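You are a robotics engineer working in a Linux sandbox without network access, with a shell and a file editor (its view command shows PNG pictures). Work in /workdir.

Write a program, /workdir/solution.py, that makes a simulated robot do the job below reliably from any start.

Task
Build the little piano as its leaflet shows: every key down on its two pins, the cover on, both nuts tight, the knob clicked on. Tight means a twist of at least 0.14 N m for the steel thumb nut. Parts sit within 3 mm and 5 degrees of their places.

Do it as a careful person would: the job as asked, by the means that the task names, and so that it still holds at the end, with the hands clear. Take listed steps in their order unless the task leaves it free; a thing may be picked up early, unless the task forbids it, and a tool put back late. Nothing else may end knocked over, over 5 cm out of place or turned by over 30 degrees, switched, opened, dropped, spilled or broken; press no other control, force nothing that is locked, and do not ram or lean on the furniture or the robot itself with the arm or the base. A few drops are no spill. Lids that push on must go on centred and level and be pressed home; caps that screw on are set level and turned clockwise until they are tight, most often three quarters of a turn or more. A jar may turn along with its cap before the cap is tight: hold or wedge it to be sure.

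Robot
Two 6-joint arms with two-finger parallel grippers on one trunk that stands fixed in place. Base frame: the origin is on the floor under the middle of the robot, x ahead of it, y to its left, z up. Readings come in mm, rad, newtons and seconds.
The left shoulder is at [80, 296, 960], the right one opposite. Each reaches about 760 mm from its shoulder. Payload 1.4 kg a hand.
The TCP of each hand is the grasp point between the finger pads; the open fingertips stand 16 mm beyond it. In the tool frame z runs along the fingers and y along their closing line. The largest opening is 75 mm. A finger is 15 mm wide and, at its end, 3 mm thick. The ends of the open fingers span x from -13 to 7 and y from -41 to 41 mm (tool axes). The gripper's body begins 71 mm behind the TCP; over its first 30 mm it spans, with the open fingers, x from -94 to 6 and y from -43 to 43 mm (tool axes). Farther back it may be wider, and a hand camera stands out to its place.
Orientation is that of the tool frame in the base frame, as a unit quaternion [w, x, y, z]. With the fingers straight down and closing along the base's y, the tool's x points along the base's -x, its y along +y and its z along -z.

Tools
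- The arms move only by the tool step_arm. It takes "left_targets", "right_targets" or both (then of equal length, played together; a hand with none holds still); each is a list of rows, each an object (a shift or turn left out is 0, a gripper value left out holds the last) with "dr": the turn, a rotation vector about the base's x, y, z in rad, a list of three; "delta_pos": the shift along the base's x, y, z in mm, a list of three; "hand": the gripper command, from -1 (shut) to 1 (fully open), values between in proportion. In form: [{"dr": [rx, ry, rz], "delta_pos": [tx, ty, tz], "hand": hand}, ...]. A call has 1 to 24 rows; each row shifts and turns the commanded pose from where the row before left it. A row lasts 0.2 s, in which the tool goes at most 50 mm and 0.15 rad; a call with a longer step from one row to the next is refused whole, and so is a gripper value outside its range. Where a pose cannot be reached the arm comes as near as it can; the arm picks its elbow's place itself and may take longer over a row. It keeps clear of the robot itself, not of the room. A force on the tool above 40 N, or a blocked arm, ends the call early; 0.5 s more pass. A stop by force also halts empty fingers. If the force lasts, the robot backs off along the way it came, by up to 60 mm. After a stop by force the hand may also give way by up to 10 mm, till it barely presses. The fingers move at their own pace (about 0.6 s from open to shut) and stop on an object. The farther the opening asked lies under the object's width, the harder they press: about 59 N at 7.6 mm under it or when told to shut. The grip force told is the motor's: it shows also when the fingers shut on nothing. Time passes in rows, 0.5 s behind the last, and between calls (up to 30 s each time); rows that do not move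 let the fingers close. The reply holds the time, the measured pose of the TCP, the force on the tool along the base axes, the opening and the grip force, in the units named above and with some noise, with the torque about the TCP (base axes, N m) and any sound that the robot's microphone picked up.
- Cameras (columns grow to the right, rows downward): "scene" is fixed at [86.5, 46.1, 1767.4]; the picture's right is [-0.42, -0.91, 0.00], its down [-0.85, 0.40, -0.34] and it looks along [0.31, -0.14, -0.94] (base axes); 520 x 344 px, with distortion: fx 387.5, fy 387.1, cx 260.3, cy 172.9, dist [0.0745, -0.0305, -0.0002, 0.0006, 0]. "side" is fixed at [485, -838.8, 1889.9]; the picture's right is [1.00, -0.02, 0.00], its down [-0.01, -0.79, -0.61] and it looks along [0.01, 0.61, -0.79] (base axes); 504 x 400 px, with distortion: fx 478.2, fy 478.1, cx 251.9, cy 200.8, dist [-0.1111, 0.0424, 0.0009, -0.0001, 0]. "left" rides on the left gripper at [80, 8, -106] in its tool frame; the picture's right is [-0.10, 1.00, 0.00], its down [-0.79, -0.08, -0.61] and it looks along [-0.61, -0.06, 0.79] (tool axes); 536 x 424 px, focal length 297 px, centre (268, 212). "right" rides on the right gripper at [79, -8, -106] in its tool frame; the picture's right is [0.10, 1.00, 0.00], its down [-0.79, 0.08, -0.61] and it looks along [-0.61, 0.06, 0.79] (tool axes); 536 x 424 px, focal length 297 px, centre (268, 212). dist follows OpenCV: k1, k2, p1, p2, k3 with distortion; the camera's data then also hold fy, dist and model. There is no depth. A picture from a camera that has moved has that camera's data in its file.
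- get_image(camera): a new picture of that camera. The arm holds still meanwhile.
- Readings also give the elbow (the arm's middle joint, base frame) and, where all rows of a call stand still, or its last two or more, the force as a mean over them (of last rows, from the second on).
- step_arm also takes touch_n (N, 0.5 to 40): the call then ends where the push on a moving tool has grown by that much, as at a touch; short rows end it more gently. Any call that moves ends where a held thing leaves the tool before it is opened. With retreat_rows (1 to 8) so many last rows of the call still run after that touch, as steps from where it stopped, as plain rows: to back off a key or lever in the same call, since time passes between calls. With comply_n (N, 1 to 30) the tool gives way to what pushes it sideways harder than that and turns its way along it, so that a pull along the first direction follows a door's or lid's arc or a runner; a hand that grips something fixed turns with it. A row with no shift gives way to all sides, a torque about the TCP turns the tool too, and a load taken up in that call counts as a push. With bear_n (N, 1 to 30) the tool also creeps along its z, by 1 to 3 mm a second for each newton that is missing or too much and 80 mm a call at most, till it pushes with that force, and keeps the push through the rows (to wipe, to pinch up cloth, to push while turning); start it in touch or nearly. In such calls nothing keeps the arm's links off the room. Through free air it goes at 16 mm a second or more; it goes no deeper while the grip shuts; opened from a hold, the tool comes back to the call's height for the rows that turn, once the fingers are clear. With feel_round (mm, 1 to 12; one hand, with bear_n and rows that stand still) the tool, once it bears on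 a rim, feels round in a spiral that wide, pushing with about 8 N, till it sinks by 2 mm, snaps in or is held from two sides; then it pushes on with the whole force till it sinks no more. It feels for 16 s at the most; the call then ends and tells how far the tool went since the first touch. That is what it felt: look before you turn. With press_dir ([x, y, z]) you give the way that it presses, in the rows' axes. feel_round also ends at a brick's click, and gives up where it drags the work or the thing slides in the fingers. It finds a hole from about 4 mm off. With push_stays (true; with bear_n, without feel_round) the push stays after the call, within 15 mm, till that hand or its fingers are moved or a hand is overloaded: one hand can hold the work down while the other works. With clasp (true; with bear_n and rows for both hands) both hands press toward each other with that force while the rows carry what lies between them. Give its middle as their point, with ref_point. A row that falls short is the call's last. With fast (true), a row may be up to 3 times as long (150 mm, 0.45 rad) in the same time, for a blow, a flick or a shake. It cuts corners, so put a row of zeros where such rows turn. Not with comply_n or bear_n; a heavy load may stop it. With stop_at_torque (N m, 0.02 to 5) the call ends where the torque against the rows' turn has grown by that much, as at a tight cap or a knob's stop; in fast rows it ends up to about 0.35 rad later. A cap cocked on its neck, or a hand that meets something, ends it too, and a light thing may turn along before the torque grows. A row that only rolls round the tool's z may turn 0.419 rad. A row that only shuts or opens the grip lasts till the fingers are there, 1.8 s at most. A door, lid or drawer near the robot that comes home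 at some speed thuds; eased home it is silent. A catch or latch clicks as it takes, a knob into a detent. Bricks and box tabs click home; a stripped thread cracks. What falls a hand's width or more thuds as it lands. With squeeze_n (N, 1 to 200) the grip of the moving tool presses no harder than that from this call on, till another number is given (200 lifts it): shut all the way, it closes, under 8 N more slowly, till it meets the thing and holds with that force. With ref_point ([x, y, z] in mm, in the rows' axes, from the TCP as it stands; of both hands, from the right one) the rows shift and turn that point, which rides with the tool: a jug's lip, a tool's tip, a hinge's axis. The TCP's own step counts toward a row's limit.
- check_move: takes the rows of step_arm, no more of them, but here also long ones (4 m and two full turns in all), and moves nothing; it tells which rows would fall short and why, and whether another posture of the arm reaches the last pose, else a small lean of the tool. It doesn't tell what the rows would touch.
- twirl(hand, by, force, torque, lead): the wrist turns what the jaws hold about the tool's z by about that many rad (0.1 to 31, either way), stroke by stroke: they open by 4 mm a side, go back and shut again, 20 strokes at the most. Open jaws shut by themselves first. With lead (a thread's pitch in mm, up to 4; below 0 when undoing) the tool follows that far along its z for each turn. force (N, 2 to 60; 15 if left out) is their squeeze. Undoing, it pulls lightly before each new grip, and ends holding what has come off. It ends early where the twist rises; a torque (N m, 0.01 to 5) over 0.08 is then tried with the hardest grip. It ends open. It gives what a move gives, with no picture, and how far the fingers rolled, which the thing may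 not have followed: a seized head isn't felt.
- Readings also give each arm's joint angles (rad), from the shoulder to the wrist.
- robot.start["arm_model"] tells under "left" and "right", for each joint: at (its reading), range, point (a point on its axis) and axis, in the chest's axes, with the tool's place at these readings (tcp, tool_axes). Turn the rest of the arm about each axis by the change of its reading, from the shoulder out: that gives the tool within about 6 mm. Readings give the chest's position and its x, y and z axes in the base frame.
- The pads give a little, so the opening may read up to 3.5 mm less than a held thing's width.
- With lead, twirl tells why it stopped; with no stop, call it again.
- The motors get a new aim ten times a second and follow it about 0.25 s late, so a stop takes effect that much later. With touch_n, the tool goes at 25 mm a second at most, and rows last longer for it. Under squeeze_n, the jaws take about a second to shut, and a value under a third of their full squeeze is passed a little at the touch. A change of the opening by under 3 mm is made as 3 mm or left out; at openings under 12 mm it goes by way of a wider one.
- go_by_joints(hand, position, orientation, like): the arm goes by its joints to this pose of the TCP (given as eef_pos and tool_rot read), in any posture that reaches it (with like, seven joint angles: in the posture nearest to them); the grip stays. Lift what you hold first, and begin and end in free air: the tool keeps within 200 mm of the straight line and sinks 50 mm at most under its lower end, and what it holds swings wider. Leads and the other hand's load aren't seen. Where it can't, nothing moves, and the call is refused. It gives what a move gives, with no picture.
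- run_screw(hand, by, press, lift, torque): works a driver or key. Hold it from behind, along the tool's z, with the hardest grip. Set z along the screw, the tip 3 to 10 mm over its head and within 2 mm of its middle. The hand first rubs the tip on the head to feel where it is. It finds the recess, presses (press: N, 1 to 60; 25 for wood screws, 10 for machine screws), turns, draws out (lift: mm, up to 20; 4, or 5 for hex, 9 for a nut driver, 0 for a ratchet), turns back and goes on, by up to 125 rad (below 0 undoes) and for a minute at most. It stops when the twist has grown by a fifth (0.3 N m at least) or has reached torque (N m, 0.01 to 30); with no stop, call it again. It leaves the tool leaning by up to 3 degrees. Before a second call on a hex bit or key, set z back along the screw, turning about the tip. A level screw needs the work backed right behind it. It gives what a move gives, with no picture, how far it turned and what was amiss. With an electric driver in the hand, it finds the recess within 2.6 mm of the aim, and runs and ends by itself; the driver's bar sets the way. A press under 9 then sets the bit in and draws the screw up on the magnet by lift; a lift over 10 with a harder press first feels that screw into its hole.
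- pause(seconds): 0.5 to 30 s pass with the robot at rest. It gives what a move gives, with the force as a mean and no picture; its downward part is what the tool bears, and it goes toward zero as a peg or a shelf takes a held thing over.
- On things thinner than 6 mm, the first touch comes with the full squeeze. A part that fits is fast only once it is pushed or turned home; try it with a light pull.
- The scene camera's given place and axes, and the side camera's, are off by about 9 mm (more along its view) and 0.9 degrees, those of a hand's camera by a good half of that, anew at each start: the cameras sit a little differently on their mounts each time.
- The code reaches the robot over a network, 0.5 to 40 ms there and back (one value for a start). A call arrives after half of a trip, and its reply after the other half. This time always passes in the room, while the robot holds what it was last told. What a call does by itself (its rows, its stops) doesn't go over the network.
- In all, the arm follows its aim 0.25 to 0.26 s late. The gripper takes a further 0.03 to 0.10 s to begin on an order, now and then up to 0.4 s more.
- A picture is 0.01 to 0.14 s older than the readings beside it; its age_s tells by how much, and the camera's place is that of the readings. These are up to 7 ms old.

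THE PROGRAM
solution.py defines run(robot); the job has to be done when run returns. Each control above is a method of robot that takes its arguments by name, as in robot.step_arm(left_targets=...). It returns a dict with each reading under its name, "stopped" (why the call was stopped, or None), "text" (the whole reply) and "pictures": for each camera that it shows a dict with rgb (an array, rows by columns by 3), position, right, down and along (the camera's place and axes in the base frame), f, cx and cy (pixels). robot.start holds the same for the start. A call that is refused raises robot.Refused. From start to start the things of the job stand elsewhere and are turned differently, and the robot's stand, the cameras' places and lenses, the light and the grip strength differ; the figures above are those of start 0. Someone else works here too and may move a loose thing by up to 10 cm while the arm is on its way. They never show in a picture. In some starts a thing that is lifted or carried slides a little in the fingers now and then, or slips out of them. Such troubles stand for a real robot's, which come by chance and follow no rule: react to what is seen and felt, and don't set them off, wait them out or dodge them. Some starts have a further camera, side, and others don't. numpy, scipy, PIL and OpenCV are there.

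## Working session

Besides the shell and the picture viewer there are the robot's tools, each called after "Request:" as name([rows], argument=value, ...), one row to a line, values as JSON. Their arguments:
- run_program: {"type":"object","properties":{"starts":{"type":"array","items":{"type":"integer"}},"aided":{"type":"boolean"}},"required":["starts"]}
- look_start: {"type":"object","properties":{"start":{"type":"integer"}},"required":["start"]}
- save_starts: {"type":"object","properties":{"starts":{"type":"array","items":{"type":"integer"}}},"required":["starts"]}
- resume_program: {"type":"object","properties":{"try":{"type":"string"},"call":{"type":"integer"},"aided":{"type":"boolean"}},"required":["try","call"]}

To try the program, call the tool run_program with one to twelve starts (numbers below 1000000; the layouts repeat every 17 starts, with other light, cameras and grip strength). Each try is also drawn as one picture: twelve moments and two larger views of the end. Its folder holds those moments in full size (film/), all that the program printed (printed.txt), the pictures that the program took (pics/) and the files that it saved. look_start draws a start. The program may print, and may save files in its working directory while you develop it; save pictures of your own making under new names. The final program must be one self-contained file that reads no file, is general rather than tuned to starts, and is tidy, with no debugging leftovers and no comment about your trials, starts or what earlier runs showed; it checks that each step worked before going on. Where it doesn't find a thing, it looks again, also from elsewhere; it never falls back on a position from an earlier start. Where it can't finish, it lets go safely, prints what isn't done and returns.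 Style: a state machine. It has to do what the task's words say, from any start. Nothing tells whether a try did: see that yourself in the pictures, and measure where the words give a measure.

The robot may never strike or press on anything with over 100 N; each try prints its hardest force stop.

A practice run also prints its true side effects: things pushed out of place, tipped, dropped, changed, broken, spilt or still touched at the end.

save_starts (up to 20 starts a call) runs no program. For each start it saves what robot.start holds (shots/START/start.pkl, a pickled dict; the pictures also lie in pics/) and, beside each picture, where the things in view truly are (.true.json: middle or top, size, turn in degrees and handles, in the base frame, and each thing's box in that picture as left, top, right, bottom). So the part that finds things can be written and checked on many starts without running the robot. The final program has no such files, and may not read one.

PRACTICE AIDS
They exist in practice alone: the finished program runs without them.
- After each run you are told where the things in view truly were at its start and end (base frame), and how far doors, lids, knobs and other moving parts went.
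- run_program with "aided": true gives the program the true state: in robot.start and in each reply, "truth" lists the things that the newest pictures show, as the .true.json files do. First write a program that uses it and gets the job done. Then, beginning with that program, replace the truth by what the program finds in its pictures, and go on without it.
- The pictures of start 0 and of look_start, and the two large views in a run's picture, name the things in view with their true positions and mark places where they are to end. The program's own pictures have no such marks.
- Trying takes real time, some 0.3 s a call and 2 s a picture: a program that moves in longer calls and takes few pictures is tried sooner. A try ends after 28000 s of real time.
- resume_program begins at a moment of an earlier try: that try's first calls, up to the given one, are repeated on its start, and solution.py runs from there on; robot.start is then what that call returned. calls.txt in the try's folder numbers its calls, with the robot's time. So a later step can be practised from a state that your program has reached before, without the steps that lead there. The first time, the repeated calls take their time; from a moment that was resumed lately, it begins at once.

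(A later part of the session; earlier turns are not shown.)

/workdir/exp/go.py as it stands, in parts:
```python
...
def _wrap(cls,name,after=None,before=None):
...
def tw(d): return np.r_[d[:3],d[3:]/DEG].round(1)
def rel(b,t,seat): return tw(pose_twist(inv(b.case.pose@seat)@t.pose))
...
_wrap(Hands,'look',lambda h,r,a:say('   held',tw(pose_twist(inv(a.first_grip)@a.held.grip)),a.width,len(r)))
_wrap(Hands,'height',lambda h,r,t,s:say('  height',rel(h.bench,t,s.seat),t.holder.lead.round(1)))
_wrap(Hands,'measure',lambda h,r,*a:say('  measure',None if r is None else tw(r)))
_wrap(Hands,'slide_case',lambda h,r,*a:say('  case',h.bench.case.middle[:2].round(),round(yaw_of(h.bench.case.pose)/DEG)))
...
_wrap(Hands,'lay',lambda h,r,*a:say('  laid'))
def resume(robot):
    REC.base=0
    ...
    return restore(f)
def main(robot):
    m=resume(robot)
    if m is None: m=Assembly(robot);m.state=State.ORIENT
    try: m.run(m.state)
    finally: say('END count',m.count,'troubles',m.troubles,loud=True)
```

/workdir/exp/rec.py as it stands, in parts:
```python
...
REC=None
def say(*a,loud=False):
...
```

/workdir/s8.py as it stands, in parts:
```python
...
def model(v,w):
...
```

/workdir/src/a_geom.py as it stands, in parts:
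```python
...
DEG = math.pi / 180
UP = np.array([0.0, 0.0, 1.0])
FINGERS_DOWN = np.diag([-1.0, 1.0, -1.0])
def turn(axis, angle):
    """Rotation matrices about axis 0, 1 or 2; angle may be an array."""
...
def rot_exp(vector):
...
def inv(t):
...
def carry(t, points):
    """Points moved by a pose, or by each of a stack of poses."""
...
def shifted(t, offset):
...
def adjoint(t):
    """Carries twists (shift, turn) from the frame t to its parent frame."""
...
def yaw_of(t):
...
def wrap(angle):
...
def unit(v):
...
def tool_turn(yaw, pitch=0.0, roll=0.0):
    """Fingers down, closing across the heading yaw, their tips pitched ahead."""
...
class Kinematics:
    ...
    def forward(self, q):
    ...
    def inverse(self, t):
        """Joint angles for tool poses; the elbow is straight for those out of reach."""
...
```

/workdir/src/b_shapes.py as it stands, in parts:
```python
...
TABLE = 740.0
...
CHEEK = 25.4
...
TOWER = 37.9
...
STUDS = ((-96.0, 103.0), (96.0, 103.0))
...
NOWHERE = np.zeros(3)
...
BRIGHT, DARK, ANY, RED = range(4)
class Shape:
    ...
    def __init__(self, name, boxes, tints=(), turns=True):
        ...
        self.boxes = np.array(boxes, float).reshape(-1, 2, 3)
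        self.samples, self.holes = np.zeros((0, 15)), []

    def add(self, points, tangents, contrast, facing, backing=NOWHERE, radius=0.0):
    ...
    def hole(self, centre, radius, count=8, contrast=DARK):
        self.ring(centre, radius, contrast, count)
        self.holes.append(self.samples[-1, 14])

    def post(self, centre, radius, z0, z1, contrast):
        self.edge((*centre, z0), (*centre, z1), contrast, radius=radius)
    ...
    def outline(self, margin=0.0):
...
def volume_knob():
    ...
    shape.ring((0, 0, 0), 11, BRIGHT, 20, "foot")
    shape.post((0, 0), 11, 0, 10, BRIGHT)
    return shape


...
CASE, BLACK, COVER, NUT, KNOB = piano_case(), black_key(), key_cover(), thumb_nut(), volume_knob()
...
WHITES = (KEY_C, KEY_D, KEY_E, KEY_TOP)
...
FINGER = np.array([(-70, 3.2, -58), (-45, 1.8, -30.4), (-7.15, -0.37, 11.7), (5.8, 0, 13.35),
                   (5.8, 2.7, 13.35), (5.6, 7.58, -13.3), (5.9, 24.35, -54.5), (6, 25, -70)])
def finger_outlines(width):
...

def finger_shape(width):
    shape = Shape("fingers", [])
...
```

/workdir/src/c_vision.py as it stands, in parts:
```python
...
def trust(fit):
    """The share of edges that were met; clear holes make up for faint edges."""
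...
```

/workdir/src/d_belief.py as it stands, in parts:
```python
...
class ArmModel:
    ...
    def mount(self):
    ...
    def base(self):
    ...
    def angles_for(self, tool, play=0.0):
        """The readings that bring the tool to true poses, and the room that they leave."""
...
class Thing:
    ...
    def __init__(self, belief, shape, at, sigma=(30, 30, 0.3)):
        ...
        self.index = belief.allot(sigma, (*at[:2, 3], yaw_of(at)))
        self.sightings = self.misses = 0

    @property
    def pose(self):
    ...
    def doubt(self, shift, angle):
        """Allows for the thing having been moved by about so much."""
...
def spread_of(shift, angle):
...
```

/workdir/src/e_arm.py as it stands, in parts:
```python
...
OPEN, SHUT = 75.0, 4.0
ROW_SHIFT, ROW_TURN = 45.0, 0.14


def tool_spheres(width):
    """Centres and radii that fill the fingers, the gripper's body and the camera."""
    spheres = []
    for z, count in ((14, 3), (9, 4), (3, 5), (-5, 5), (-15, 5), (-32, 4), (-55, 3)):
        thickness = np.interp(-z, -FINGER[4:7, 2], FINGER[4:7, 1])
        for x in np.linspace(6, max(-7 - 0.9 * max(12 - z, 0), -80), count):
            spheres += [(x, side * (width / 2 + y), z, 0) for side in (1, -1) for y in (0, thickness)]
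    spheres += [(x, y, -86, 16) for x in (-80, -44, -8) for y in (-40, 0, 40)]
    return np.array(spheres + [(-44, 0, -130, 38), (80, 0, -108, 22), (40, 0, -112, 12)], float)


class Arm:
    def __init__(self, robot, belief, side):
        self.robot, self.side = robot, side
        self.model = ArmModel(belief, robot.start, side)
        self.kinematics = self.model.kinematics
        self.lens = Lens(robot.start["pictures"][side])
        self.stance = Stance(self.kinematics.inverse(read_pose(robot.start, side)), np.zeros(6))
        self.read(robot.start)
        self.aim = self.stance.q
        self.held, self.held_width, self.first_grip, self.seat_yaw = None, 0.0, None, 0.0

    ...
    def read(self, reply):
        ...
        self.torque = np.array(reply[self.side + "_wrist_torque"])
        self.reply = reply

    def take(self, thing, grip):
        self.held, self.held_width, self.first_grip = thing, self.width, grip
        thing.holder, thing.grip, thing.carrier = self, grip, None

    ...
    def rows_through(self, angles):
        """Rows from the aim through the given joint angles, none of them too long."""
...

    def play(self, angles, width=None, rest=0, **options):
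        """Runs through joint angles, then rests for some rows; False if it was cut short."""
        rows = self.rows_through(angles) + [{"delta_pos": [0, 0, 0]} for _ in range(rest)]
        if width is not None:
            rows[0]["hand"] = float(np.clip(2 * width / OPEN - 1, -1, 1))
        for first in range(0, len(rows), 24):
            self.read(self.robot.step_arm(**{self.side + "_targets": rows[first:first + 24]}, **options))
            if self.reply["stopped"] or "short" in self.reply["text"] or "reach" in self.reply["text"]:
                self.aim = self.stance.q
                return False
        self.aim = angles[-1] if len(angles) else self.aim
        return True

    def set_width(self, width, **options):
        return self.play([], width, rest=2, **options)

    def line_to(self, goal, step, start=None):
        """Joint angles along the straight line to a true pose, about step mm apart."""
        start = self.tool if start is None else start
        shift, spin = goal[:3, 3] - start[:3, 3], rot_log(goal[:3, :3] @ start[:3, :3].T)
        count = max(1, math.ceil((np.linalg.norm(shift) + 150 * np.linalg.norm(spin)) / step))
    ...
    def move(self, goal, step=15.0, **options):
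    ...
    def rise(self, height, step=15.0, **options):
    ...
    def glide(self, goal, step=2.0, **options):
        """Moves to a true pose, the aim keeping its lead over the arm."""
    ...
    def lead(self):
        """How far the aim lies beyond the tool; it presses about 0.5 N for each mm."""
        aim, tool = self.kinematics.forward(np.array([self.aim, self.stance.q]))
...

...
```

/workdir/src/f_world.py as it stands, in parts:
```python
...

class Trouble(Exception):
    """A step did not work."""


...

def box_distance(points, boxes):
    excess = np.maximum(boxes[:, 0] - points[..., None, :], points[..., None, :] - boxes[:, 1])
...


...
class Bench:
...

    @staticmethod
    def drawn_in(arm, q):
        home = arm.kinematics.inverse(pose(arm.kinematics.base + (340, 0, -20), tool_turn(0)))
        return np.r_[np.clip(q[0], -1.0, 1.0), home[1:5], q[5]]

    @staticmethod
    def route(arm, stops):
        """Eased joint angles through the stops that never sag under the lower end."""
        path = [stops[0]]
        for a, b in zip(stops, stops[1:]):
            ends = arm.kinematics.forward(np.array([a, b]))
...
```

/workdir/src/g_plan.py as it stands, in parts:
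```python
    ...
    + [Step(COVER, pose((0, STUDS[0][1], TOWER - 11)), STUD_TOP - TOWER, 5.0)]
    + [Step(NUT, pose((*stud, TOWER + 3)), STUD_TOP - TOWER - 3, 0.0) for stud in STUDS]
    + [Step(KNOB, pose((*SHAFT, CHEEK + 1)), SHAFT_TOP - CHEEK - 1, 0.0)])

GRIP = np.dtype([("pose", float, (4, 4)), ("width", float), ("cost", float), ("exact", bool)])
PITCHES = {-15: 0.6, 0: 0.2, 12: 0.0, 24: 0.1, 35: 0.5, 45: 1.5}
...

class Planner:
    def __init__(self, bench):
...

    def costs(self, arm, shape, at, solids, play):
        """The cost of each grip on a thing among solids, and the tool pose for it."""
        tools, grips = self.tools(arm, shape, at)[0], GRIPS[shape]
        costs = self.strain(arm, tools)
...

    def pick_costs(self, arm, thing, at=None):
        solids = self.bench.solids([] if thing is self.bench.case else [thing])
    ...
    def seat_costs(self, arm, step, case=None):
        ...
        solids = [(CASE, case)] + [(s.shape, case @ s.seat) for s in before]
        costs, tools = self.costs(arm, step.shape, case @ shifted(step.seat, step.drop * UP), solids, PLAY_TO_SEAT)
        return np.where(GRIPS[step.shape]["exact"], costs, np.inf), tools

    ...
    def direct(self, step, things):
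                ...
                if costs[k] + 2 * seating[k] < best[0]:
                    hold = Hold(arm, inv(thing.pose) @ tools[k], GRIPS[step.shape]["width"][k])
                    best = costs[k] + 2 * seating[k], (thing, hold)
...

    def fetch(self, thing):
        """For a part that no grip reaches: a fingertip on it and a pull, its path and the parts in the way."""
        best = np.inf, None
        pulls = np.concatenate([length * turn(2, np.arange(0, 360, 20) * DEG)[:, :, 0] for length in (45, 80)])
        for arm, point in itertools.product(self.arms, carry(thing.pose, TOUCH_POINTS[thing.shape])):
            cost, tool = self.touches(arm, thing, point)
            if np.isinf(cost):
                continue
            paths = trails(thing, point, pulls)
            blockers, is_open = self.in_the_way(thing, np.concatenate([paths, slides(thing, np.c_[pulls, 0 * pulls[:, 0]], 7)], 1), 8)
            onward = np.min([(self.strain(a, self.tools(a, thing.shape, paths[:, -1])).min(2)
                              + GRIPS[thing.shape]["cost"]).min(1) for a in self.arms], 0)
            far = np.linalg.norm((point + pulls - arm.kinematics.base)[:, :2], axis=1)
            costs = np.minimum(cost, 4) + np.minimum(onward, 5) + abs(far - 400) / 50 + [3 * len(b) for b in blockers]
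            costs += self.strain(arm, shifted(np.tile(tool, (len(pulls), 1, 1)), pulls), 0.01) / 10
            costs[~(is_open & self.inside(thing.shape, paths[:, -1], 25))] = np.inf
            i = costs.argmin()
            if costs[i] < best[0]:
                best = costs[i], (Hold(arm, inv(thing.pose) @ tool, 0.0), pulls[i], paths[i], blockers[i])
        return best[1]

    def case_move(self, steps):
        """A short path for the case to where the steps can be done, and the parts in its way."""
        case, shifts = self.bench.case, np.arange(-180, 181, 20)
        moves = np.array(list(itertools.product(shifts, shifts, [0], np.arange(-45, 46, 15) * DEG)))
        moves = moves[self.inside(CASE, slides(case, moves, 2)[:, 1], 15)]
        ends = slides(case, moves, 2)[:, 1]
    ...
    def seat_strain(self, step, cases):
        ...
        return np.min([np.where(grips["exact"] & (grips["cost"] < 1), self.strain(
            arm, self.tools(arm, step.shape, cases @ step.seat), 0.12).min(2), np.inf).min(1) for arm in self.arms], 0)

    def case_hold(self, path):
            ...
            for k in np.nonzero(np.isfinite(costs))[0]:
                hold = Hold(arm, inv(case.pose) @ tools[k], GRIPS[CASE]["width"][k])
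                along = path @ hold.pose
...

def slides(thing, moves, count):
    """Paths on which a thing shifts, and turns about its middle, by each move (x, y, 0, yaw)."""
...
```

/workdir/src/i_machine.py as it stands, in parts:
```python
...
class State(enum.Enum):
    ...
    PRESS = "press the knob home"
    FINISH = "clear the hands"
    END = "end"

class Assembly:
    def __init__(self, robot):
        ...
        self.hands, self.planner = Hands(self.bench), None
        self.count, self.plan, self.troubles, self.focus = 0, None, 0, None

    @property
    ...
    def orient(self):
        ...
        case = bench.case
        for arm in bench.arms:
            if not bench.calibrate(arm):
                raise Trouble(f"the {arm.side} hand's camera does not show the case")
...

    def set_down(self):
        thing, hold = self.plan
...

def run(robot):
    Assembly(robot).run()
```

View /workdir/v/a.png

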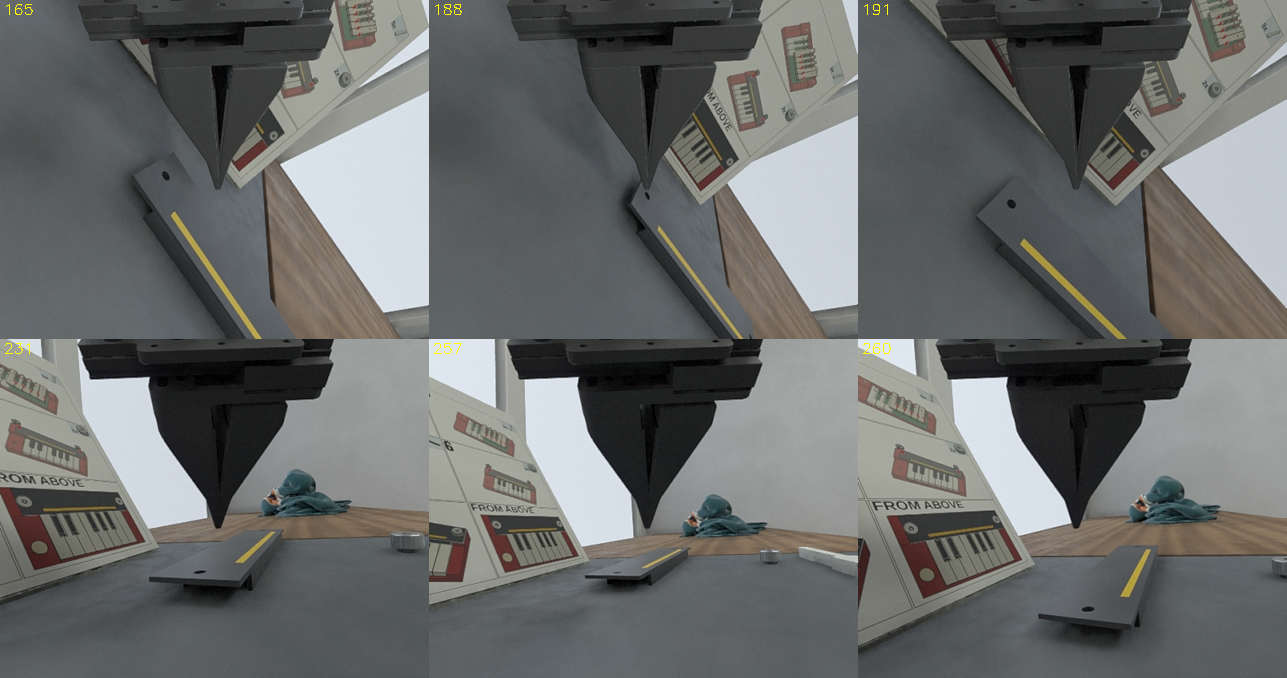

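```bash
cd /workdir && python - <<'EOF'
from sub import *
# ---- shapes: anchors
sub('b_shapes.py','''        self.samples, self.holes = np.zeros((0, 15)), []
''','''        self.samples, self.holes, self.bores = np.zeros((0, 15)), [], []
''')
sub('b_shapes.py','''        self.holes.append(self.samples[-1, 14])
''','''        self.holes.append(self.samples[-1, 14])
        self.bores.append((*centre[:2], 0))
''')
sub('b_shapes.py','''    shape.post((0, 0), 11, 0, 10, BRIGHT)
''','''    shape.post((0, 0), 11, 0, 10, BRIGHT)
    shape.bores.append(NOWHERE)
''')
sub('b_shapes.py','''def finger_shape(width):''','''def fingertips_at(point, rotations):
    """Tool poses that set the lowest bit of the shut fingertips on a point."""
    tips = np.vstack([outline[2:5] for outline in finger_outlines(0)]) @ np.swapaxes(rotations, -1, -2)
    lowest = tips[..., 2:].min(-2)
    weights = np.exp(lowest[..., None] - tips[..., 2:])
    middle = (weights * tips).sum(-2) / weights.sum(-2)
    return pose(point - np.concatenate([middle[..., :2], lowest], -1), rotations)


def finger_shape(width):''')
sub('d_belief.py','''        self.sightings = self.misses = 0
''','''        self.sightings = self.misses = 0
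        self.failed_holds = []
''')
# ---- arm
sub('e_arm.py','''ROW_SHIFT, ROW_TURN = 45.0, 0.14

''','''ROW_SHIFT, ROW_TURN = 45.0, 0.14
FULL_SQUEEZE = 200


class Trouble(Exception):
    """A step did not work."""


class Lost(Trouble):
    def __init__(self, thing):
        super().__init__(f"the {thing.shape.name} is not where it was")
        self.thing = thing


class Dropped(Trouble):
    def __init__(self, thing):
        super().__init__(f"the {thing.shape.name} slipped out of the fingers")
        self.thing = thing

''')
s=open('src/f_world.py').read();i=s.index('class Trouble');j=s.index('def box_distance');open('src/f_world.py','w').write(s[:i]+s[j:])
sub('e_arm.py','''        self.read(robot.start)
        self.aim''','''        self.sounds = ""
        self.read(robot.start)
        self.aim''')
sub('e_arm.py','''        self.reply = reply
''','''        self.sounds += str(reply.get("heard") or "")
        self.reply = reply
''')
sub('e_arm.py','''        self.held, self.held_width, self.first_grip = thing, self.width, grip
''','''        self.held, self.held_width, self.first_grip, self.sounds = thing, self.width, grip, ""
''')
subdef('e_arm.py','play','''
    def play(self, angles, width=None, rest=0, **options):
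        """Runs through joint angles, then rests for some rows; False if it was cut short."""
        rows = self.rows_through(angles) + [{"delta_pos": [0, 0, 0]} for _ in range(rest)]
        if width is not None:
            rows[0]["hand"] = float(np.clip(2 * width / OPEN - 1, -1, 1))
        for first in range(0, len(rows), 24):
            self.read(self.robot.step_arm(**{self.side + "_targets": rows[first:first + 24]}, **options))
            cut_short = self.reply["stopped"] or "short" in self.reply["text"] or "reach" in self.reply["text"]
            if cut_short:
                self.read(self.robot.pause(seconds=0.5))
                self.aim = self.stance.q
            if self.held and self.width < self.held_width - 4:
                self.aim = self.stance.q
                raise Dropped(self.held)
            if cut_short:
                return False
        self.aim = angles[-1] if len(angles) else self.aim
        return True
''')
subdef('e_arm.py','nudge','''
    def sway(self, shifts, spins=None, about=None, **options):
        """Leads the aim through shifts and turns (about a point), each counted from where it is now."""
        aim = self.kinematics.forward(self.aim)
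        spins = np.zeros_like(shifts) if spins is None else spins
        turns = np.array([rot_exp(spin) for spin in spins])
        lever = NOWHERE if about is None else self.tool[:3, 3] - about
        aims = pose(aim[:3, 3] + shifts + turns @ lever - lever, turns @ aim[:3, :3])
        return self.play(list(self.kinematics.inverse(aims)), **{"rest": 1, **options})

    def nudge(self, shift, spin=NOWHERE, **options):
        return self.sway(np.array([shift], float), [spin], **options)

    def orbit(self, radius):
        """Stirs the aim round in a spiral, out to the radius and back."""
        angles = np.arange(1, 23) * 0.85
        radii = radius * np.minimum(np.linspace(0.45, 1.1, 22), np.linspace(7, 0, 22))
        return self.sway(radii[:, None] * turn(2, angles)[:, :, 0])

    def rock(self, about, angle):
        """Turns the aim to and fro about an upright axis."""
        angles = angle * np.sin(np.linspace(0, 2 * math.pi, 13)[1:])
        return self.sway(np.zeros((12, 3)), angles[:, None] * UP, about)

    def give(self, force):
        """How far under the tool the aim must lie for the soft joints to press with a force."""
        reach = np.linalg.norm((self.tool[:3, 3] - self.kinematics.base)[:2])
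        return force * max(reach, 380) ** 2 / 88000
''')
sub('e_arm.py','''"""How far the aim lies beyond the tool; it presses about 0.5 N for each mm."""''','''"""How far the aim lies beyond the tool."""''')
sub('f_world.py','> 420:','> (650 if thing is self.case else 420):')
# ---- plan
sub('g_plan.py','STUD_TOP - TOWER - 3, 0.0) for','STUD_TOP - TOWER - 3, 7.5) for')
sub('g_plan.py','SHAFT_TOP - CHEEK - 1, 0.0)])','SHAFT_TOP - CHEEK - 1, 0.7)])')
s=open('src/g_plan.py').read();i=s.index('GRIP = np.dtype');j=s.index('class Planner')
s=s[:i]+'''# A grip is the tool's pose in the thing's frame as the fingers shut, and once they have turned
# the thing square. Only an exact one serves to seat a part.
GRIP = np.dtype([("pose", float, (4, 4)), ("square", float, (4, 4)),
                 ("width", float), ("cost", float), ("exact", bool)])
PITCHES = {-15: 0.6, 0: 0.2, 12: 0.0, 24: 0.1, 35: 0.5, 45: 1.5}
ROUND_PITCHES = {-28: 1.5, -15: 0.6, 0: 0.0, 15: 0.2, 30: 0.5, 45: 1.5}
ALONG_X, ALONG_Y = (0, 180), (90, -90)
PLAY_TO_PICK, PLAY_TO_SEAT = 14.0, 7.0
SPINS = np.array([0, 40, -40, 80, -80]) * DEG


def grips_at(place, width, headings, cost=0.0, pitches=PITCHES, exact=40, roll=0):
    """Grips with the fingertips at a place; up to the pitch `exact` they serve to seat the part."""
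    grips = []
    for heading, (pitch, dislike), side in itertools.product(headings, pitches.items(), {roll, -roll}):
        rotation = tool_turn(heading * DEG, pitch * DEG)
        lowest = (FINGER[2:4] * (1, 0, 1) @ rotation[2]).min()
        pad = rotation @ (0, 0, 9) * (1, 1, 0)
        square = pose(place - pad - lowest * UP, rotation)
        centre = place + 3 * UP
        rolled = pose(centre, tool_turn(heading * DEG, pitch * DEG, side * DEG) @ rotation.T) @ shifted(square, -centre)
        grips.append((rolled, square, width, cost + dislike, abs(pitch) <= exact and not roll))
    return np.array(grips, GRIP)


def white_grips(shape):
    left, right = shape.boxes[1, :, 0]
    return [grips_at(((left + right) / 2, -42, 5), right - left, ALONG_Y),
            grips_at((0, -84, 5), 20, ALONG_Y, 0.7),
            grips_at(((left + right) / 2, -42, 6.5), right - left, ALONG_Y, 2.0, roll=14)]


GRIPS = {shape: np.concatenate(grips) for shape, grips in {
    **{shape: white_grips(shape) for shape in WHITES},
    BLACK: [grips_at((0, -38, 6), 10.2, ALONG_Y), grips_at((0, -54, 6), 10.2, ALONG_Y, 0.5),
            grips_at((0, 10, 4), 10.2, ALONG_Y, 0.8, exact=-1),
            grips_at((0, -40, 7), 10.2, ALONG_Y, 1.5, roll=15), grips_at((0, -40, 10), 10.2, ALONG_Y, 2.5, roll=28)],
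    COVER: [grips_at((x, 0, 6), 50, ALONG_X, abs(x) / 80, exact=40 if abs(x) < 70 else -1)
            for x in (-95, -62, -21, 10, 62, 95)],
    NUT: [grips_at((0, 0, 4), 20.6, [0], pitches=ROUND_PITCHES, exact=0)],
    KNOB: [grips_at((0, 0, 4), 22, [0], pitches=ROUND_PITCHES, exact=15)],
    CASE: [grips_at((x, y, z), width, ALONG_Y, cost)
           for x, width in ((-103.6, 36.8), (96.6, 22.8)) for y, z, cost in ((88, 28.5, 0), (6, 15, 0))]
    + [grips_at((x, 103, 28.5), 50, ALONG_X, 0.3) for x in (-110, 96)]
    + [grips_at((x, 125.35, 28), 5.3, ALONG_X, 0.5) for x in (-60, 60)]
    + [grips_at((*stud, 44), 20.6, ALONG_Y, 3.0) for stud in STUDS],
}.items()}

TOUCH_POINTS = {**{shape: [(0, -88, 12), (shape.boxes[1, :, 0].mean(), 4, 12)] for shape in WHITES},
                BLACK: [(0, 4, 12)], NUT: [(0, 0, 15)], KNOB: [(0, 0, 17)],
                COVER: [(x, -5, 14) for x in (-76, 0, 76)]}

# A way to hold a thing: an arm, the tool's pose in the thing's frame, and the number of the grip.
Hold = namedtuple("Hold", "arm pose number")


'''+s[j:]
open('src/g_plan.py','w').write(s)
subdef('g_plan.py','tools','''
    @staticmethod
    def tools(arm, shape, at, phase="pose", spins=SPINS):
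        """Tool poses by pose, grip and, for a round thing, by how it is taken to be turned."""
        at = np.reshape(at, (-1, 1, 4, 4))
        if not shape.turns:
            heading = np.arctan2(*(at[:, 0, :2, 3] - arm.kinematics.base[:2]).T[::-1])
            at = pose(at[..., :3, 3], turn(2, heading[:, None] + spins))
        return at[:, None] @ GRIPS[shape][phase][:, None]
''')
sub('g_plan.py','''    def costs(self, arm, shape, at, solids, play):''','''    def costs(self, arm, shape, at, solids, play, phase="pose", spins=SPINS):''')
sub('g_plan.py','''self.tools(arm, shape, at)[0], GRIPS[shape]''','''self.tools(arm, shape, at, phase, spins)[0], GRIPS[shape]''')
subdef('g_plan.py','pick_costs','''
    def pick_costs(self, arm, thing, at=None, phase="pose"):
        solids = self.bench.solids([] if thing is self.bench.case else [thing])
        costs, tools = self.costs(arm, thing.shape, thing.pose if at is None else at, solids, PLAY_TO_PICK, phase)
        for hold in thing.failed_holds if at is None else ():
            if hold.arm is arm and hold.number is not None:
                costs += 2.5 * (GRIPS[thing.shape]["pose"][:, :3, 2] @ GRIPS[thing.shape]["pose"][hold.number, :3, 2] > 0.99)
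        return costs, tools
''')
sub('g_plan.py','''        costs, tools = self.costs(arm, step.shape, case @ shifted(step.seat, step.drop * UP), solids, PLAY_TO_SEAT)
''','''        costs, tools = self.costs(arm, step.shape, case @ shifted(step.seat, step.drop * UP), solids, PLAY_TO_SEAT,
                                  spins=SPINS[:3] if step.shape is NUT else SPINS)
''')
sub('g_plan.py','''hold = Hold(arm, inv(thing.pose) @ tools[k], GRIPS[step.shape]["width"][k])''','''hold = Hold(arm, inv(thing.pose) @ tools[k], k)''')
subdef('g_plan.py','ferry','''
    def free_spots(self, thing, keep_off=()):
        """Poses on the table that are clear of all else, and what it costs to take the thing to each."""
        shape, rng = thing.shape, self.bench.rng
        middles = np.c_[rng.uniform((150, -650), (650, 650), (6000, 2)), np.full(6000, TABLE)]
        spots = pose(middles, turn(2, rng.uniform(-math.pi, math.pi, 6000))) @ pose(-shape.middle)
        spots = spots[self.inside(shape, spots)]
        lying = [(t.shape, t.pose) for t in self.bench.things if t.loose and t is not thing]
        gaps = outline_gaps(shape, spots, lying + self.bench.fixtures() + list(keep_off))
        spots, gaps = spots[gaps > 12][:500], np.minimum(gaps[gaps > 12][:500], 40)
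        return spots, 25 / gaps + np.linalg.norm(spots[:, :3, 3] - thing.pose[:3, 3], axis=1) / 400

    def resting_spot(self, arm):
        """A free spot where the arm can lay down what it holds, or None."""
        thing = arm.held
        spots, costs = self.free_spots(thing)
        tools = spots @ inv(thing.grip)
        _, wide, near = self.bench.clearance(arm, tools, min(arm.width + PLAY_TO_PICK, OPEN), self.bench.solids([thing]))
        costs = np.where((wide > 6) & (near > 3), costs + self.strain(arm, tools), np.inf)
        return spots[costs.argmin()] if np.isfinite(costs).any() else None

    def ferry(self, thing, step=None, keep_off=()):
        """A hold and a free spot to which it takes the thing, from where it best goes on to its seat."""
        shape, picks = thing.shape, [self.pick_costs(arm, thing) for arm in self.arms]
        if not any(np.isfinite(costs).any() for costs, _ in picks):
            return None
        spots, total = self.free_spots(thing, keep_off)
        strains = [self.strain(arm, self.tools(arm, shape, spots, "square"), 0.12).min(2) for arm in self.arms]
        there = np.hstack([strain + costs for strain, (costs, _) in zip(strains, picks)]).min(1)
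        wanted = [2 * self.seat_costs(arm, step)[0] if step else GRIPS[shape]["cost"] for arm in self.arms]
        onward = np.minimum(np.hstack([s + w for s, w in zip(strains, wanted)]).min(1), 20)
        total += there + onward - np.isfinite(np.hstack(strains)).mean(1)
        for i in np.argsort(total)[:min(40, np.isfinite(total).sum())]:
            layings = [self.pick_costs(arm, thing, spots[i], "square") for arm in self.arms]
            if onward[i] < 20 and min((costs + w).min() for (costs, _), w in zip(layings, wanted)) > onward[i] + 1.5:
                continue
            both = np.array([pick[0] + laying[0] for pick, laying in zip(picks, layings)])
            side, k = np.unravel_index(both.argmin(), both.shape)
            if np.isfinite(both[side, k]):
                hold = Hold(self.arms[side], inv(thing.pose) @ picks[side][1][k], k)
                return hold, layings[side][1][k] @ inv(squared(shape, hold))
        return None
''')
subdef('g_plan.py','touches','''
    def touch(self, arm, thing, point):
        """The easiest tool pose that sets the shut fingertips on a point of a thing, with its cost."""
        heading = math.atan2(*(point - arm.kinematics.base)[1::-1])
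        tilts, spins = np.array(list(itertools.product((-35, -20, 0, 20, 35, 44, 52), (0, 45, -45, 90, -90)))).T * DEG
        tools = fingertips_at(point, turn(2, heading) @ turn(1, -tilts) @ turn(2, spins) @ FINGERS_DOWN)
        _, wide, near = self.bench.clearance(arm, tools, SHUT, self.bench.solids([thing]))
        costs = np.where((wide > 4) & (near > 2), self.strain(arm, tools, 0.01) + tilts ** 2 + 0.2 * np.abs(spins), np.inf)
        return costs.min(), tools[costs.argmin()]
''')
subdef('g_plan.py','fetch','''
    def fetch(self, thing):
        """For a part that no grip reaches: a fingertip on it and a pull, its path and the parts in the way."""
        best = np.inf, None
        pulls = np.concatenate([length * turn(2, np.arange(0, 360, 20) * DEG)[:, :, 0] for length in (45, 80)])
        for arm, point in itertools.product(self.arms, carry(thing.pose, TOUCH_POINTS[thing.shape])):
            cost, tool = self.touch(arm, thing, point)
            if np.isinf(cost):
                continue
            paths = trails(thing, point, pulls)
            shifts = slides(thing, np.c_[pulls, 0 * pulls[:, 0]], 7)
            blockers, is_open = self.in_the_way(thing, np.concatenate([paths, shifts], 1), 8)
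            tools = (shifts[:, 2::2] @ inv(thing.pose) @ tool).reshape(-1, 4, 4)
            _, wide, near = self.bench.clearance(arm, tools, SHUT, self.bench.solids([thing]))
            is_open &= ((wide > 2) & (near > 4)).reshape(len(pulls), -1).all(1)
            onward = np.min([(self.strain(a, self.tools(a, thing.shape, paths[:, -1])).min(2)
                              + GRIPS[thing.shape]["cost"]).min(1) for a in self.arms], 0)
            far = np.linalg.norm((point + pulls - arm.kinematics.base)[:, :2], axis=1)
            costs = min(cost, 4) + np.minimum(onward, 5) + abs(far - 400) / 50 + [3 * len(b) for b in blockers]
            costs += 2 * (thing.shape is BLACK) * np.abs(unit(pulls) @ thing.pose[:3, 0])
            costs[~(is_open & self.inside(thing.shape, paths[:, -1], 25))] = np.inf
            i = costs.argmin()
            if costs[i] < best[0]:
                best = costs[i], (Hold(arm, inv(thing.pose) @ tool, None), pulls[i], paths[i], blockers[i])
        return best[1]
''')
sub('g_plan.py','''            arm, self.tools(arm, step.shape, cases @ step.seat), 0.12)''','''            arm, self.tools(arm, step.shape, cases @ step.seat, spins=SPINS[:3]), 0.12)''')
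sub('g_plan.py','''hold = Hold(arm, inv(case.pose) @ tools[k], GRIPS[CASE]["width"][k])''','''hold = Hold(arm, inv(case.pose) @ tools[k], k)''')
sub('g_plan.py','''def slides(thing, moves, count):''','''def squared(shape, hold):
    """The tool's pose in the frame of a held thing, once the fingers have turned it square."""
    grip = GRIPS[shape][hold.number]
    return hold.pose @ inv(grip["pose"]) @ grip["square"]


def slides(thing, moves, count):''')
EOF
cat > src/h_skills.py <<'EOF'


# --------------------------------------------------------------------------
# What the hands do with a part
# --------------------------------------------------------------------------
TIGHT_TWIST = 0.36
RUNNING_SQUEEZE = 16
NUT_GRIP_HEIGHT = 21.0
NUT_OPENING = 38.0
SNAP_FORCE = 32.0


class Hands:
    def __init__(self, bench):
        self.bench = bench

    # ---- taking and laying down ------------------------------------------
    def reach_for(self, thing, hold, opening):
        """Brings the fingers over a thing, checking by eye that it lies as planned."""
        bench, arm, planned = self.bench, hold.arm, thing.pose
        bench.travel(arm, shifted(planned @ hold.pose, 40 * UP), opening)
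        seen = thing in bench.look(arm)[1]
        if seen or not thing.misses:
            if np.abs(carry(thing.pose, thing.shape.outline()) - carry(planned, thing.shape.outline())).max() > 7:
                raise Trouble(f"the {thing.shape.name} does not lie as planned")
            arm.move(shifted(thing.pose @ hold.pose, 20 * UP), 5, rest=2)
            seen = thing in bench.look(arm)[1] or seen
        if not seen:
            raise Lost(thing)

    def shut_on(self, thing, hold, at):
        """Lowers the fingers beside a thing at a pose and grips it; returns its pose in the tool frame."""
        arm, width = hold.arm, GRIPS[thing.shape]["width"][hold.number]
        if not arm.descend(at @ hold.pose):
            raise Trouble(f"the fingers did not get down beside the {thing.shape.name}")
        opening = arm.width
        arm.set_width(0, squeeze_n=FULL_SQUEEZE)
        if not width - 4 < arm.width < width + 2:
            found = arm.width
            arm.set_width(opening)
            raise Trouble(f"the grip on the {thing.shape.name} is {found:.0f} mm wide")
        miss = inv(hold.pose) @ inv(at) @ arm.tool
        miss[1, 3] = 0
        return inv(squared(thing.shape, hold) @ miss)

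    def grasp(self, thing, hold):
        self.reach_for(thing, hold, min(GRIPS[thing.shape]["width"][hold.number] + PLAY_TO_PICK, OPEN))
        try:
            return self.shut_on(thing, hold, thing.pose)
        except Trouble:
            thing.doubt(4, 4 * DEG)
            raise

    def pick(self, thing, hold):
        hold.arm.take(thing, self.grasp(thing, hold))
        hold.arm.rise(25, 6, rest=2)
        self.look(hold.arm)

    def look(self, arm):
        """Looks at the bench and at how the held part lies in the fingers."""
        thing, view = arm.held, self.bench.photograph(arm)
        guess, to_part = inv(arm.model.mount()) @ arm.first_grip, adjoint(inv(arm.first_grip) @ pose((0, 0, 9)))
        if thing.shape.turns:
            spreads = spread_of((1.2, 0.4, 0.8), (0.01, 0.02, 0.01)), spread_of((5, 0.6, 5), (0.015, 0.2, 0.015))
        else:
            spreads = spread_of((1.2, 0.4, 0.6), 0.003), spread_of((2, 0.6, 4), 0.003)
        fit, slid = (view.fit(thing.shape, guess, to_part @ spread @ to_part.T) for spread in spreads)
        if slid and trust(slid) > max(trust(fit) + 0.1 if fit else 0, 0.55):
            fit, arm.first_grip = slid, arm.model.mount() @ slid.pose
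        if fit and trust(fit) > 0.45:
            thing.grip = arm.model.mount() @ fit.pose
        return self.bench.look(arm, view)[1]

    @staticmethod
    def let_go(arm, play=PLAY_TO_SEAT, height=35):
        """Opens a little and draws the fingers straight up."""
        arm.held = None
        arm.set_width(min(arm.width + play, OPEN))
        arm.glide(shifted(arm.tool, height * UP), 5, rest=2)

    def lay(self, arm, spot):
        thing = arm.held
        self.bench.fly(arm, shifted(spot @ inv(thing.grip), 25 * UP))
        self.look(arm)
        arm.descend(shifted(spot @ inv(thing.grip), -0.5 * UP))
        thing.lay(thing.pose, 2, 2 * DEG)
        self.let_go(arm, PLAY_TO_PICK)
        self.bench.look(arm)

    # ---- seating ---------------------------------------------------------
    def over_seat(self, arm, step, height, offset=(0, 0)):
        """The tool pose that holds the part at a height over its seat."""
        seat = self.bench.case.pose @ shifted(step.seat, (*offset, height))
        if not step.shape.turns:
            seat = pose(seat[:3, 3], turn(2, arm.seat_yaw))
        return seat @ inv(arm.held.grip)

    def bring(self, arm, step, offset):
        """Brings the held part close over its seat and looks at both; the cover first peeks past it."""
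        for height in (30, 14):
            aside = (0, -height - 26) if step.shape is COVER else (0, 0)
            goal = self.over_seat(arm, step, step.catch + height, np.add(offset, aside))
            if arm.model.angles_for(goal)[1] < 0:
                raise Trouble(f"the seat of the {step.shape.name} is out of reach in this grip")
            if np.linalg.norm((goal - arm.tool)[:2, 3]) > 65 or (goal[:3, :3] * arm.tool[:3, :3]).sum() < 2.95:
                self.bench.fly(arm, goal)
            else:
                arm.move(goal, 5, rest=2)
            if self.bench.case not in self.look(arm):
                raise Lost(self.bench.case)
        if step.shape is COVER:
            arm.move(self.over_seat(arm, step, step.catch + 12, offset), 4, rest=2)
            self.look(arm)

    def off_seat(self, thing, step):
        """How far the bores of a part lie beside their places, and how high over them."""
        bores = step.shape.bores
        error = carry(thing.pose, bores) - carry(self.bench.case.pose @ step.seat, bores)
        return np.linalg.norm(error[:, :2], axis=1).max(), error[:, 2].max()

    def thread(self, arm, step):
        """Lowers the held part over its pins, studs or shaft till they guide it."""
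        guided = step.catch - min(4.0, (step.catch - step.drop) / 2)
        for offset in ((0, 0), (0, 0), (0.8, 0), (-0.8, 0), (0, 0.8)):
            self.bring(arm, step, offset)
            arm.descend(self.over_seat(arm, step, step.drop, offset), step.catch - step.drop)
            for radius in (3.0, 5.0, None):
                self.look(arm)
                beside, height = self.off_seat(arm.held, step)
                if beside > 4.5 or height < min(step.drop + 2, guided) or radius is None:
                    break
                if height > guided:
                    arm.orbit(radius)
                else:
                    arm.rock(arm.held.pose[:3, 3], 2.5 * DEG if step.shape is not COVER else 0.7 * DEG)
                arm.descend(self.over_seat(arm, step, step.drop, offset), step.catch + 5)
            if beside < 3.5 and height < guided:
                return
            arm.relax()
            arm.rise(step.catch + 20 - height, 4)
        raise Trouble(f"the {step.shape.name} does not go into its seat")

    def press_down(self, thing, hold):
        """Presses the shut fingertips on a part on the case; returns how high it lies over its seat."""
        arm = hold.arm
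        spot = carry(thing.pose, (*carry(hold.pose, (0, 0, 9))[:2], thing.shape.height))
        goal = fingertips_at(spot, arm.tool[:3, :3])
        for radius in (3.0, 4.5, None):
            arm.move(shifted(goal, 18 * UP), 4, width=0, rest=2)
            arm.glide(shifted(goal, -arm.give(4.0) * UP), 2.5, rest=2)
            height = (arm.tool - goal)[2, 3]
            if height < 2 or radius is None:
                break
            arm.orbit(radius)
        arm.move(shifted(goal, 32 * UP), 6, rest=2)
        return height

    def measure(self, arm, view, thing):
        """How far the bores of a part on the case are seen from their places; None if it is not seen."""
        guess = inv(arm.camera) @ thing.pose
        tilt = 0.03 if thing.shape.turns else 0.003
        fit = view.fit(thing.shape, guess, spread_of((0.6, 0.6, 4), (tilt, tilt, tilt / 3)),
                       self.bench.hiding(arm.camera, [thing]))
        if not fit or trust(fit) < 0.5:
            return None
        return np.linalg.norm(carry(fit.pose, thing.shape.bores) - carry(guess, thing.shape.bores), axis=1).max()

    def snap_on(self, arm):
        """Pushes the held knob down, harder and harder, till it is heard to snap."""
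        while not any(sound in arm.sounds for sound in ("snap", "click")):
            if arm.force[2] > SNAP_FORCE or -arm.lead[2] > arm.give(SNAP_FORCE + 4):
                break
            if not arm.nudge(-arm.give(2.5) * UP, rest=2):
                break
        arm.play(list(np.linspace(arm.aim, arm.stance.q, 5)[1:]), rest=1)
        return any(sound in arm.sounds for sound in ("snap", "click"))

    # ---- screwing --------------------------------------------------------
    def sweep(self, arm, nut):
        """Upright tool poses round a nut, clockwise as far as there is room, and which of them is the present one."""
        centre = carry(nut.pose, NUT_GRIP_HEIGHT * UP)
        heading = math.atan2(*(centre - arm.kinematics.base)[1::-1])
        tools = pose(centre, tool_turn(heading + np.arange(120, -121, -7.5) * DEG))
        room, wide, _ = self.bench.clearance(arm, tools, NUT_OPENING)
        now = np.argmax(tools[:, :3, 0] @ arm.tool[:3, 0])
        shut_off = np.r_[-1, np.nonzero((room < 0.07) | (wide < 4))[0], len(tools)]
        first, last = shut_off[shut_off < now].max() + 1, shut_off[shut_off > now].min()
        return tools[first:last], now - first

    def wrench(self, arm, nut, angle):
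        """Turns the gripped nut on by small steps and at most an angle; True once it takes the full twist."""
        arm.set_width(0, squeeze_n=FULL_SQUEEZE)
        twists = [0.0]
        for count in range(int(angle / (1.5 * DEG))):
            arm.sway(np.zeros((1, 3)), [-1.5 * DEG * UP], nut.middle)
            twists.append(arm.torque[2])
            if min(twists[-2:]) > TIGHT_TWIST or (count > 5 and max(twists[-3:]) < 0.1):
                break
        arm.relax()
        return min(twists[-2:]) > TIGHT_TWIST

    def screw(self, arm, nut):
        """Turns a nut that the fingers hold on its stud clockwise, stroke by stroke, till it is tight."""
        turned = 0.0
        for _ in range(70):
            tools, now = self.sweep(arm, nut)
            arm.set_width(0, squeeze_n=RUNNING_SQUEEZE)
            if not 17 < arm.width < 23:
                raise Trouble(f"the grip on the nut is {arm.width:.0f} mm wide")
            start = arm.stance.q[5]
            tools[:, 2, 3] = arm.tool[2, 3] - arm.give(2.5)
            free = arm.play(list(arm.model.angles_for(tools[now + 1:])[0]), rest=1, stop_at_torque=0.12)
            left = (len(tools) - 1 - now) * 7.5 * DEG - (start - arm.stance.q[5])
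            tight = (not free or arm.torque[2] > 0.15) and left > 0.1 and self.wrench(arm, nut, left)
            turned += start - arm.stance.q[5]
            arm.relax()
            arm.set_width(NUT_OPENING, squeeze_n=FULL_SQUEEZE)
            if tight or turned > 24 * math.pi:
                return tight
            self.bench.look(arm)
            tools, now = self.sweep(arm, nut)
            arm.play(list(arm.model.angles_for(tools[:now + 1][::-1])[0]), rest=1)
        return False

    # ---- sliding ---------------------------------------------------------
    def slide_case(self, hold, goal):
        """Takes the case by a wall and slides it over the table."""
        arm, case = hold.arm, self.bench.case
        grip = self.grasp(case, hold)
        for _ in range(14):
            at = arm.tool @ grip
            shift, spin = (goal @ inv(grip) - arm.tool)[:3, 3] * (1, 1, 0), wrap(yaw_of(goal) - yaw_of(at))
            far = np.linalg.norm(shift) + 100 * abs(spin)
            if far < 8 or np.linalg.norm(arm.lead) > 45:
                break
            share = min(1, 25 / far)
            if not arm.glide(pose(arm.tool[:3, 3] + share * shift, turn(2, share * spin) @ arm.tool[:3, :3]), 4):
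                break
        arm.relax()
        case.lay(arm.tool @ grip, 4, 3 * DEG)
        self.let_go(arm, PLAY_TO_PICK)
        if case not in self.bench.look(arm)[1]:
            raise Lost(case)

    def pull(self, thing, hold, pull, end):
        """Sets the shut fingertips on a part and draws it over the table."""
        arm, start = hold.arm, thing.pose
        self.reach_for(thing, hold, 0.0)
        arm.descend(thing.pose @ hold.pose)
        goal, force = shifted(arm.tool, pull), 6.0 if thing.shape is COVER else 3.0
        for _ in range(10):
            rest = (goal - arm.tool)[:3, 3] * (1, 1, 0)
            if np.linalg.norm(rest) < 6 or (goal - arm.tool)[2, 3] > 7:
                break
            arm.nudge(np.clip(-arm.give(force) - arm.lead[2], -35, 3) * UP)
            arm.glide(shifted(arm.tool, rest * min(1, 18 / np.linalg.norm(rest))), 3)
        arm.relax()
        arm.rise(40, 6, rest=2)
        view = self.bench.photograph(arm)
        for guess in (end, shifted(start, pull / 2), start):
            thing.lay(guess, 14, 12 * DEG)
            thing.misses = 0
            if thing in self.bench.look(arm, view)[1]:
                thing.doubt(5, 3 * DEG)
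                return
        raise Lost(thing)
EOF
python - <<'EOF'
from sub import *
s=open('/workdir/src/i_machine.py').read()
s=s.replace('''    FINISH = "clear the hands"
''','''    PUT_BACK = "lay a held part down again"
    FIND_CASE = "find the case again"
    FINISH = "let go, clear the hands and tell what is not done"
''')
s=s.replace('''        self.count, self.plan, self.troubles, self.focus = 0, None, 0, None
''','''        self.count, self.plan, self.troubles, self.focus, self.failure = 0, None, 0, None, None
''')
i=s.index('    def set_down(self):');j=s.index('def run(robot)')
s=s[:i]+'''    def put_on_case(self, thing):
        thing.holder.held = None
        thing.holder, thing.carrier, thing.seat = None, self.bench.case, self.step.seat

    def step_done(self):
        self.count, self.troubles, self.plan = self.count + 1, 0, None
        return State.CHOOSE

    def set_down(self):
        thing, hold = self.plan
        hands, arm = self.hands, hold.arm
        hands.thread(arm, self.step)
        self.put_on_case(thing)
        hands.let_go(arm, height=24)
        height = hands.press_down(thing, hold)
        if thing.shape is COVER:
            height = max(height, (hands.measure(arm, self.bench.look(arm)[0], thing) or 0) - 2)
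        if -4 < height < 2:
            return self.step_done()
        if height < 0:
            raise Dropped(thing)
        arm.set_width(min(arm.held_width + PLAY_TO_SEAT + 2, OPEN))
        arm.take(thing, hands.shut_on(thing, hold, shifted(thing.pose, max(height, self.step.drop) * UP)))
        arm.rise(25, 4)
        raise Trouble(f"the {thing.shape.name} stuck {height:.0f} mm over its seat")

    def tighten(self):
        nut, hold = self.plan
        if hold.arm.held:
            self.hands.thread(hold.arm, self.step)
            self.put_on_case(nut)
        tight = self.hands.screw(hold.arm, nut)
        hold.arm.rise(30, 5, rest=2)
        off = self.hands.measure(hold.arm, self.bench.look(hold.arm)[0], nut)
        if not tight or (off or 0) > 3:
            raise Trouble("the nut does not get tight on the cover")
        return self.step_done()

    def press(self):
        knob, hold = self.plan
        self.hands.thread(hold.arm, self.step)
        if not self.hands.snap_on(hold.arm):
            hold.arm.rise(25, 4)
            raise Trouble("the knob does not click on")
        self.put_on_case(knob)
        self.hands.let_go(hold.arm, PLAY_TO_PICK)
        return self.step_done()

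    def put_back(self):
        for arm in self.bench.arms:
            if arm.held:
                spot = self.planner.resting_spot(arm)
                if spot is None:
                    raise Trouble(f"there is no room to lay the {arm.held.shape.name} down")
                self.hands.lay(arm, spot)
        return State.FINISH if self.failure else State.CHOOSE

    def find_case(self):
        self.bench.find_case()
        return State.PUT_BACK

    def finish(self):
        for arm in self.bench.arms:
            self.bench.park(arm)
        if self.count < len(STEPS):
            print(f"Stopped because {self.failure}. Not done:", ", ".join(s.shape.name for s in STEPS[self.count:]))
        return State.END

    def recover(self, state, trouble):
        """Chooses the state that mends a trouble, or gives up after too many in one step."""
        bench = self.bench
        self.troubles += 1
        if state is State.FINISH or self.troubles > 14:
            return State.END
        if self.troubles > 10 or self.planner is None or state is State.TIGHTEN and not self.plan[1].arm.held:
            self.failure = self.failure or trouble
        if state in (State.MOUNT, State.FERRY):
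            self.plan[0].failed_holds.append(self.plan[1])
        thing = getattr(trouble, "thing", None)
        if thing is bench.case and thing:
            return State.FIND_CASE
        if thing:
            self.focus = thing.middle * (1, 1, 0) + TABLE * UP
            bench.parts.remove(thing)
            if thing.holder:
                thing.holder.held = None
        if any(arm.held for arm in bench.arms):
            return State.PUT_BACK
        if self.failure:
            return State.FINISH
        return State.SURVEY if thing or state is State.CHOOSE else State.CHOOSE


'''+s[j:]
s=s.replace('''        for arm in bench.arms:
            if not bench.calibrate(arm):''','''        for arm in sorted(bench.arms, key=lambda a: np.linalg.norm(a.kinematics.base - case.middle)):
            if not bench.calibrate(arm):''')
open('/workdir/src/i_machine.py','w').write(s)
s=open('/workdir/exp/go.py').read()
s=s.replace("_wrap(Hands,'height',lambda h,r,t,s:say('  height',rel(h.bench,t,s.seat),t.holder.lead.round(1)))","_wrap(Hands,'off_seat',lambda h,r,t,s:say('  height',rel(h.bench,t,s.seat),np.round(r,1),t.holder.lead.round(1)))")
s=s.replace("None if r is None else tw(r)))","r))")
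s=s.replace("def resume(robot):","""_wrap(Hands,'press_down',lambda h,r,*a:say('  touch',r))
_wrap(Arm,'orbit',lambda a,r,x:say('   orbit',x))
_wrap(Arm,'rock',lambda a,r,*x:say('   rock'))
_wrap(Hands,'snap_on',lambda h,r,a:say('  snap',r,a.sounds))
_wrap(Hands,'wrench',lambda h,r,a,n,x:say('  wrench',r,[o[a.side+'_wrist_torque'][2] for _,_,o in REC.log[-14:] if a.side+'_wrist_torque' in o],a.sounds))
_wrap(Hands,'screw',lambda h,r,a,n:say('  screw',r,a.sounds))
def resume(robot):""")
s=s.replace("m.state=State.ORIENT\n","m.state=State.ORIENT;m.count=13*(int(_re.findall(r'start(\\d+)',os.getcwd()+'start0')[0]) in SKIP)\n").replace("def main(robot):","SKIP=()\ndef main(robot):")
open('/workdir/exp/go.py','w').write(s)
EOF
./build.sh exp/go.py; grep -n "getcwd" exp/go.py; time python t5.py -
```

```text
49:    if m is None: m=Assembly(robot);m.state=State.ORIENT;m.count=13*(int(_re.findall(r'start(\d+)',os.getcwd()+'start0')[0]) in SKIP)
0 LLLLRfR<whi44>RfRLLLRfRM(190,-45)fLLRL 3
1 LRRfRRRRRLLfRfRfRM(120,15)RLfRL 4
2 RRRfRfRfRfRfRRRfRfR!!12 the black key is out of reach 3
3 LLLLRRRRLLLM(171,-45)LLfLLfRL 5
4 LLLfLfLfRRRLLLLfRM(134,-45)RfL<nut52>fRfL 5
5 LLLLRfLRRLLLfLfLM(152,-45)<cov52>fLfL!!15 the nut is out of reach 5
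6 RRRRRRfRfRRRfRfRfRM(181,-30)<cov52>RLfRL 4
7 LLLRL<whi35>fLRfRLLLfLfLM(171,-30)<cov52><cov44>fLfLfLfL 5
8 fRRfRfRfRLfRfRfRfRfRfRfLM(82,-30)fLfRLR 7
9 LLfLfLL<whi52>fLfLLLLfLfLfLM(184,30)fLLRL 5
10 RRRRRRR<top52>cc<top52>RRfRfRfRfRfM(184,-45)fRLRfL 7
11 LLLRLLRRLLLLfLM(152,15)<cov52>fLLfLfL 5
12 fcM(184,-45)LRLLRfLfLLLLfLfLfL<cov44>RfLfLfL 39
13 LLLfLfLfLLfLLLLfLfLM(126,15)fLfLfLL 5
14 LLRLRRRRLLfRfRfRM(146,-45)<cov52>fRfLfRL 6
15 LLfLRLRfRRLLRfLfLM(152,-45)fRfLfRR 5
16 RRRfRRfRRfRRRfRfRfRM(60,-15)RRRR 5
real	1m58.493s
user	1m48.257s
sys	0m9.454s
```

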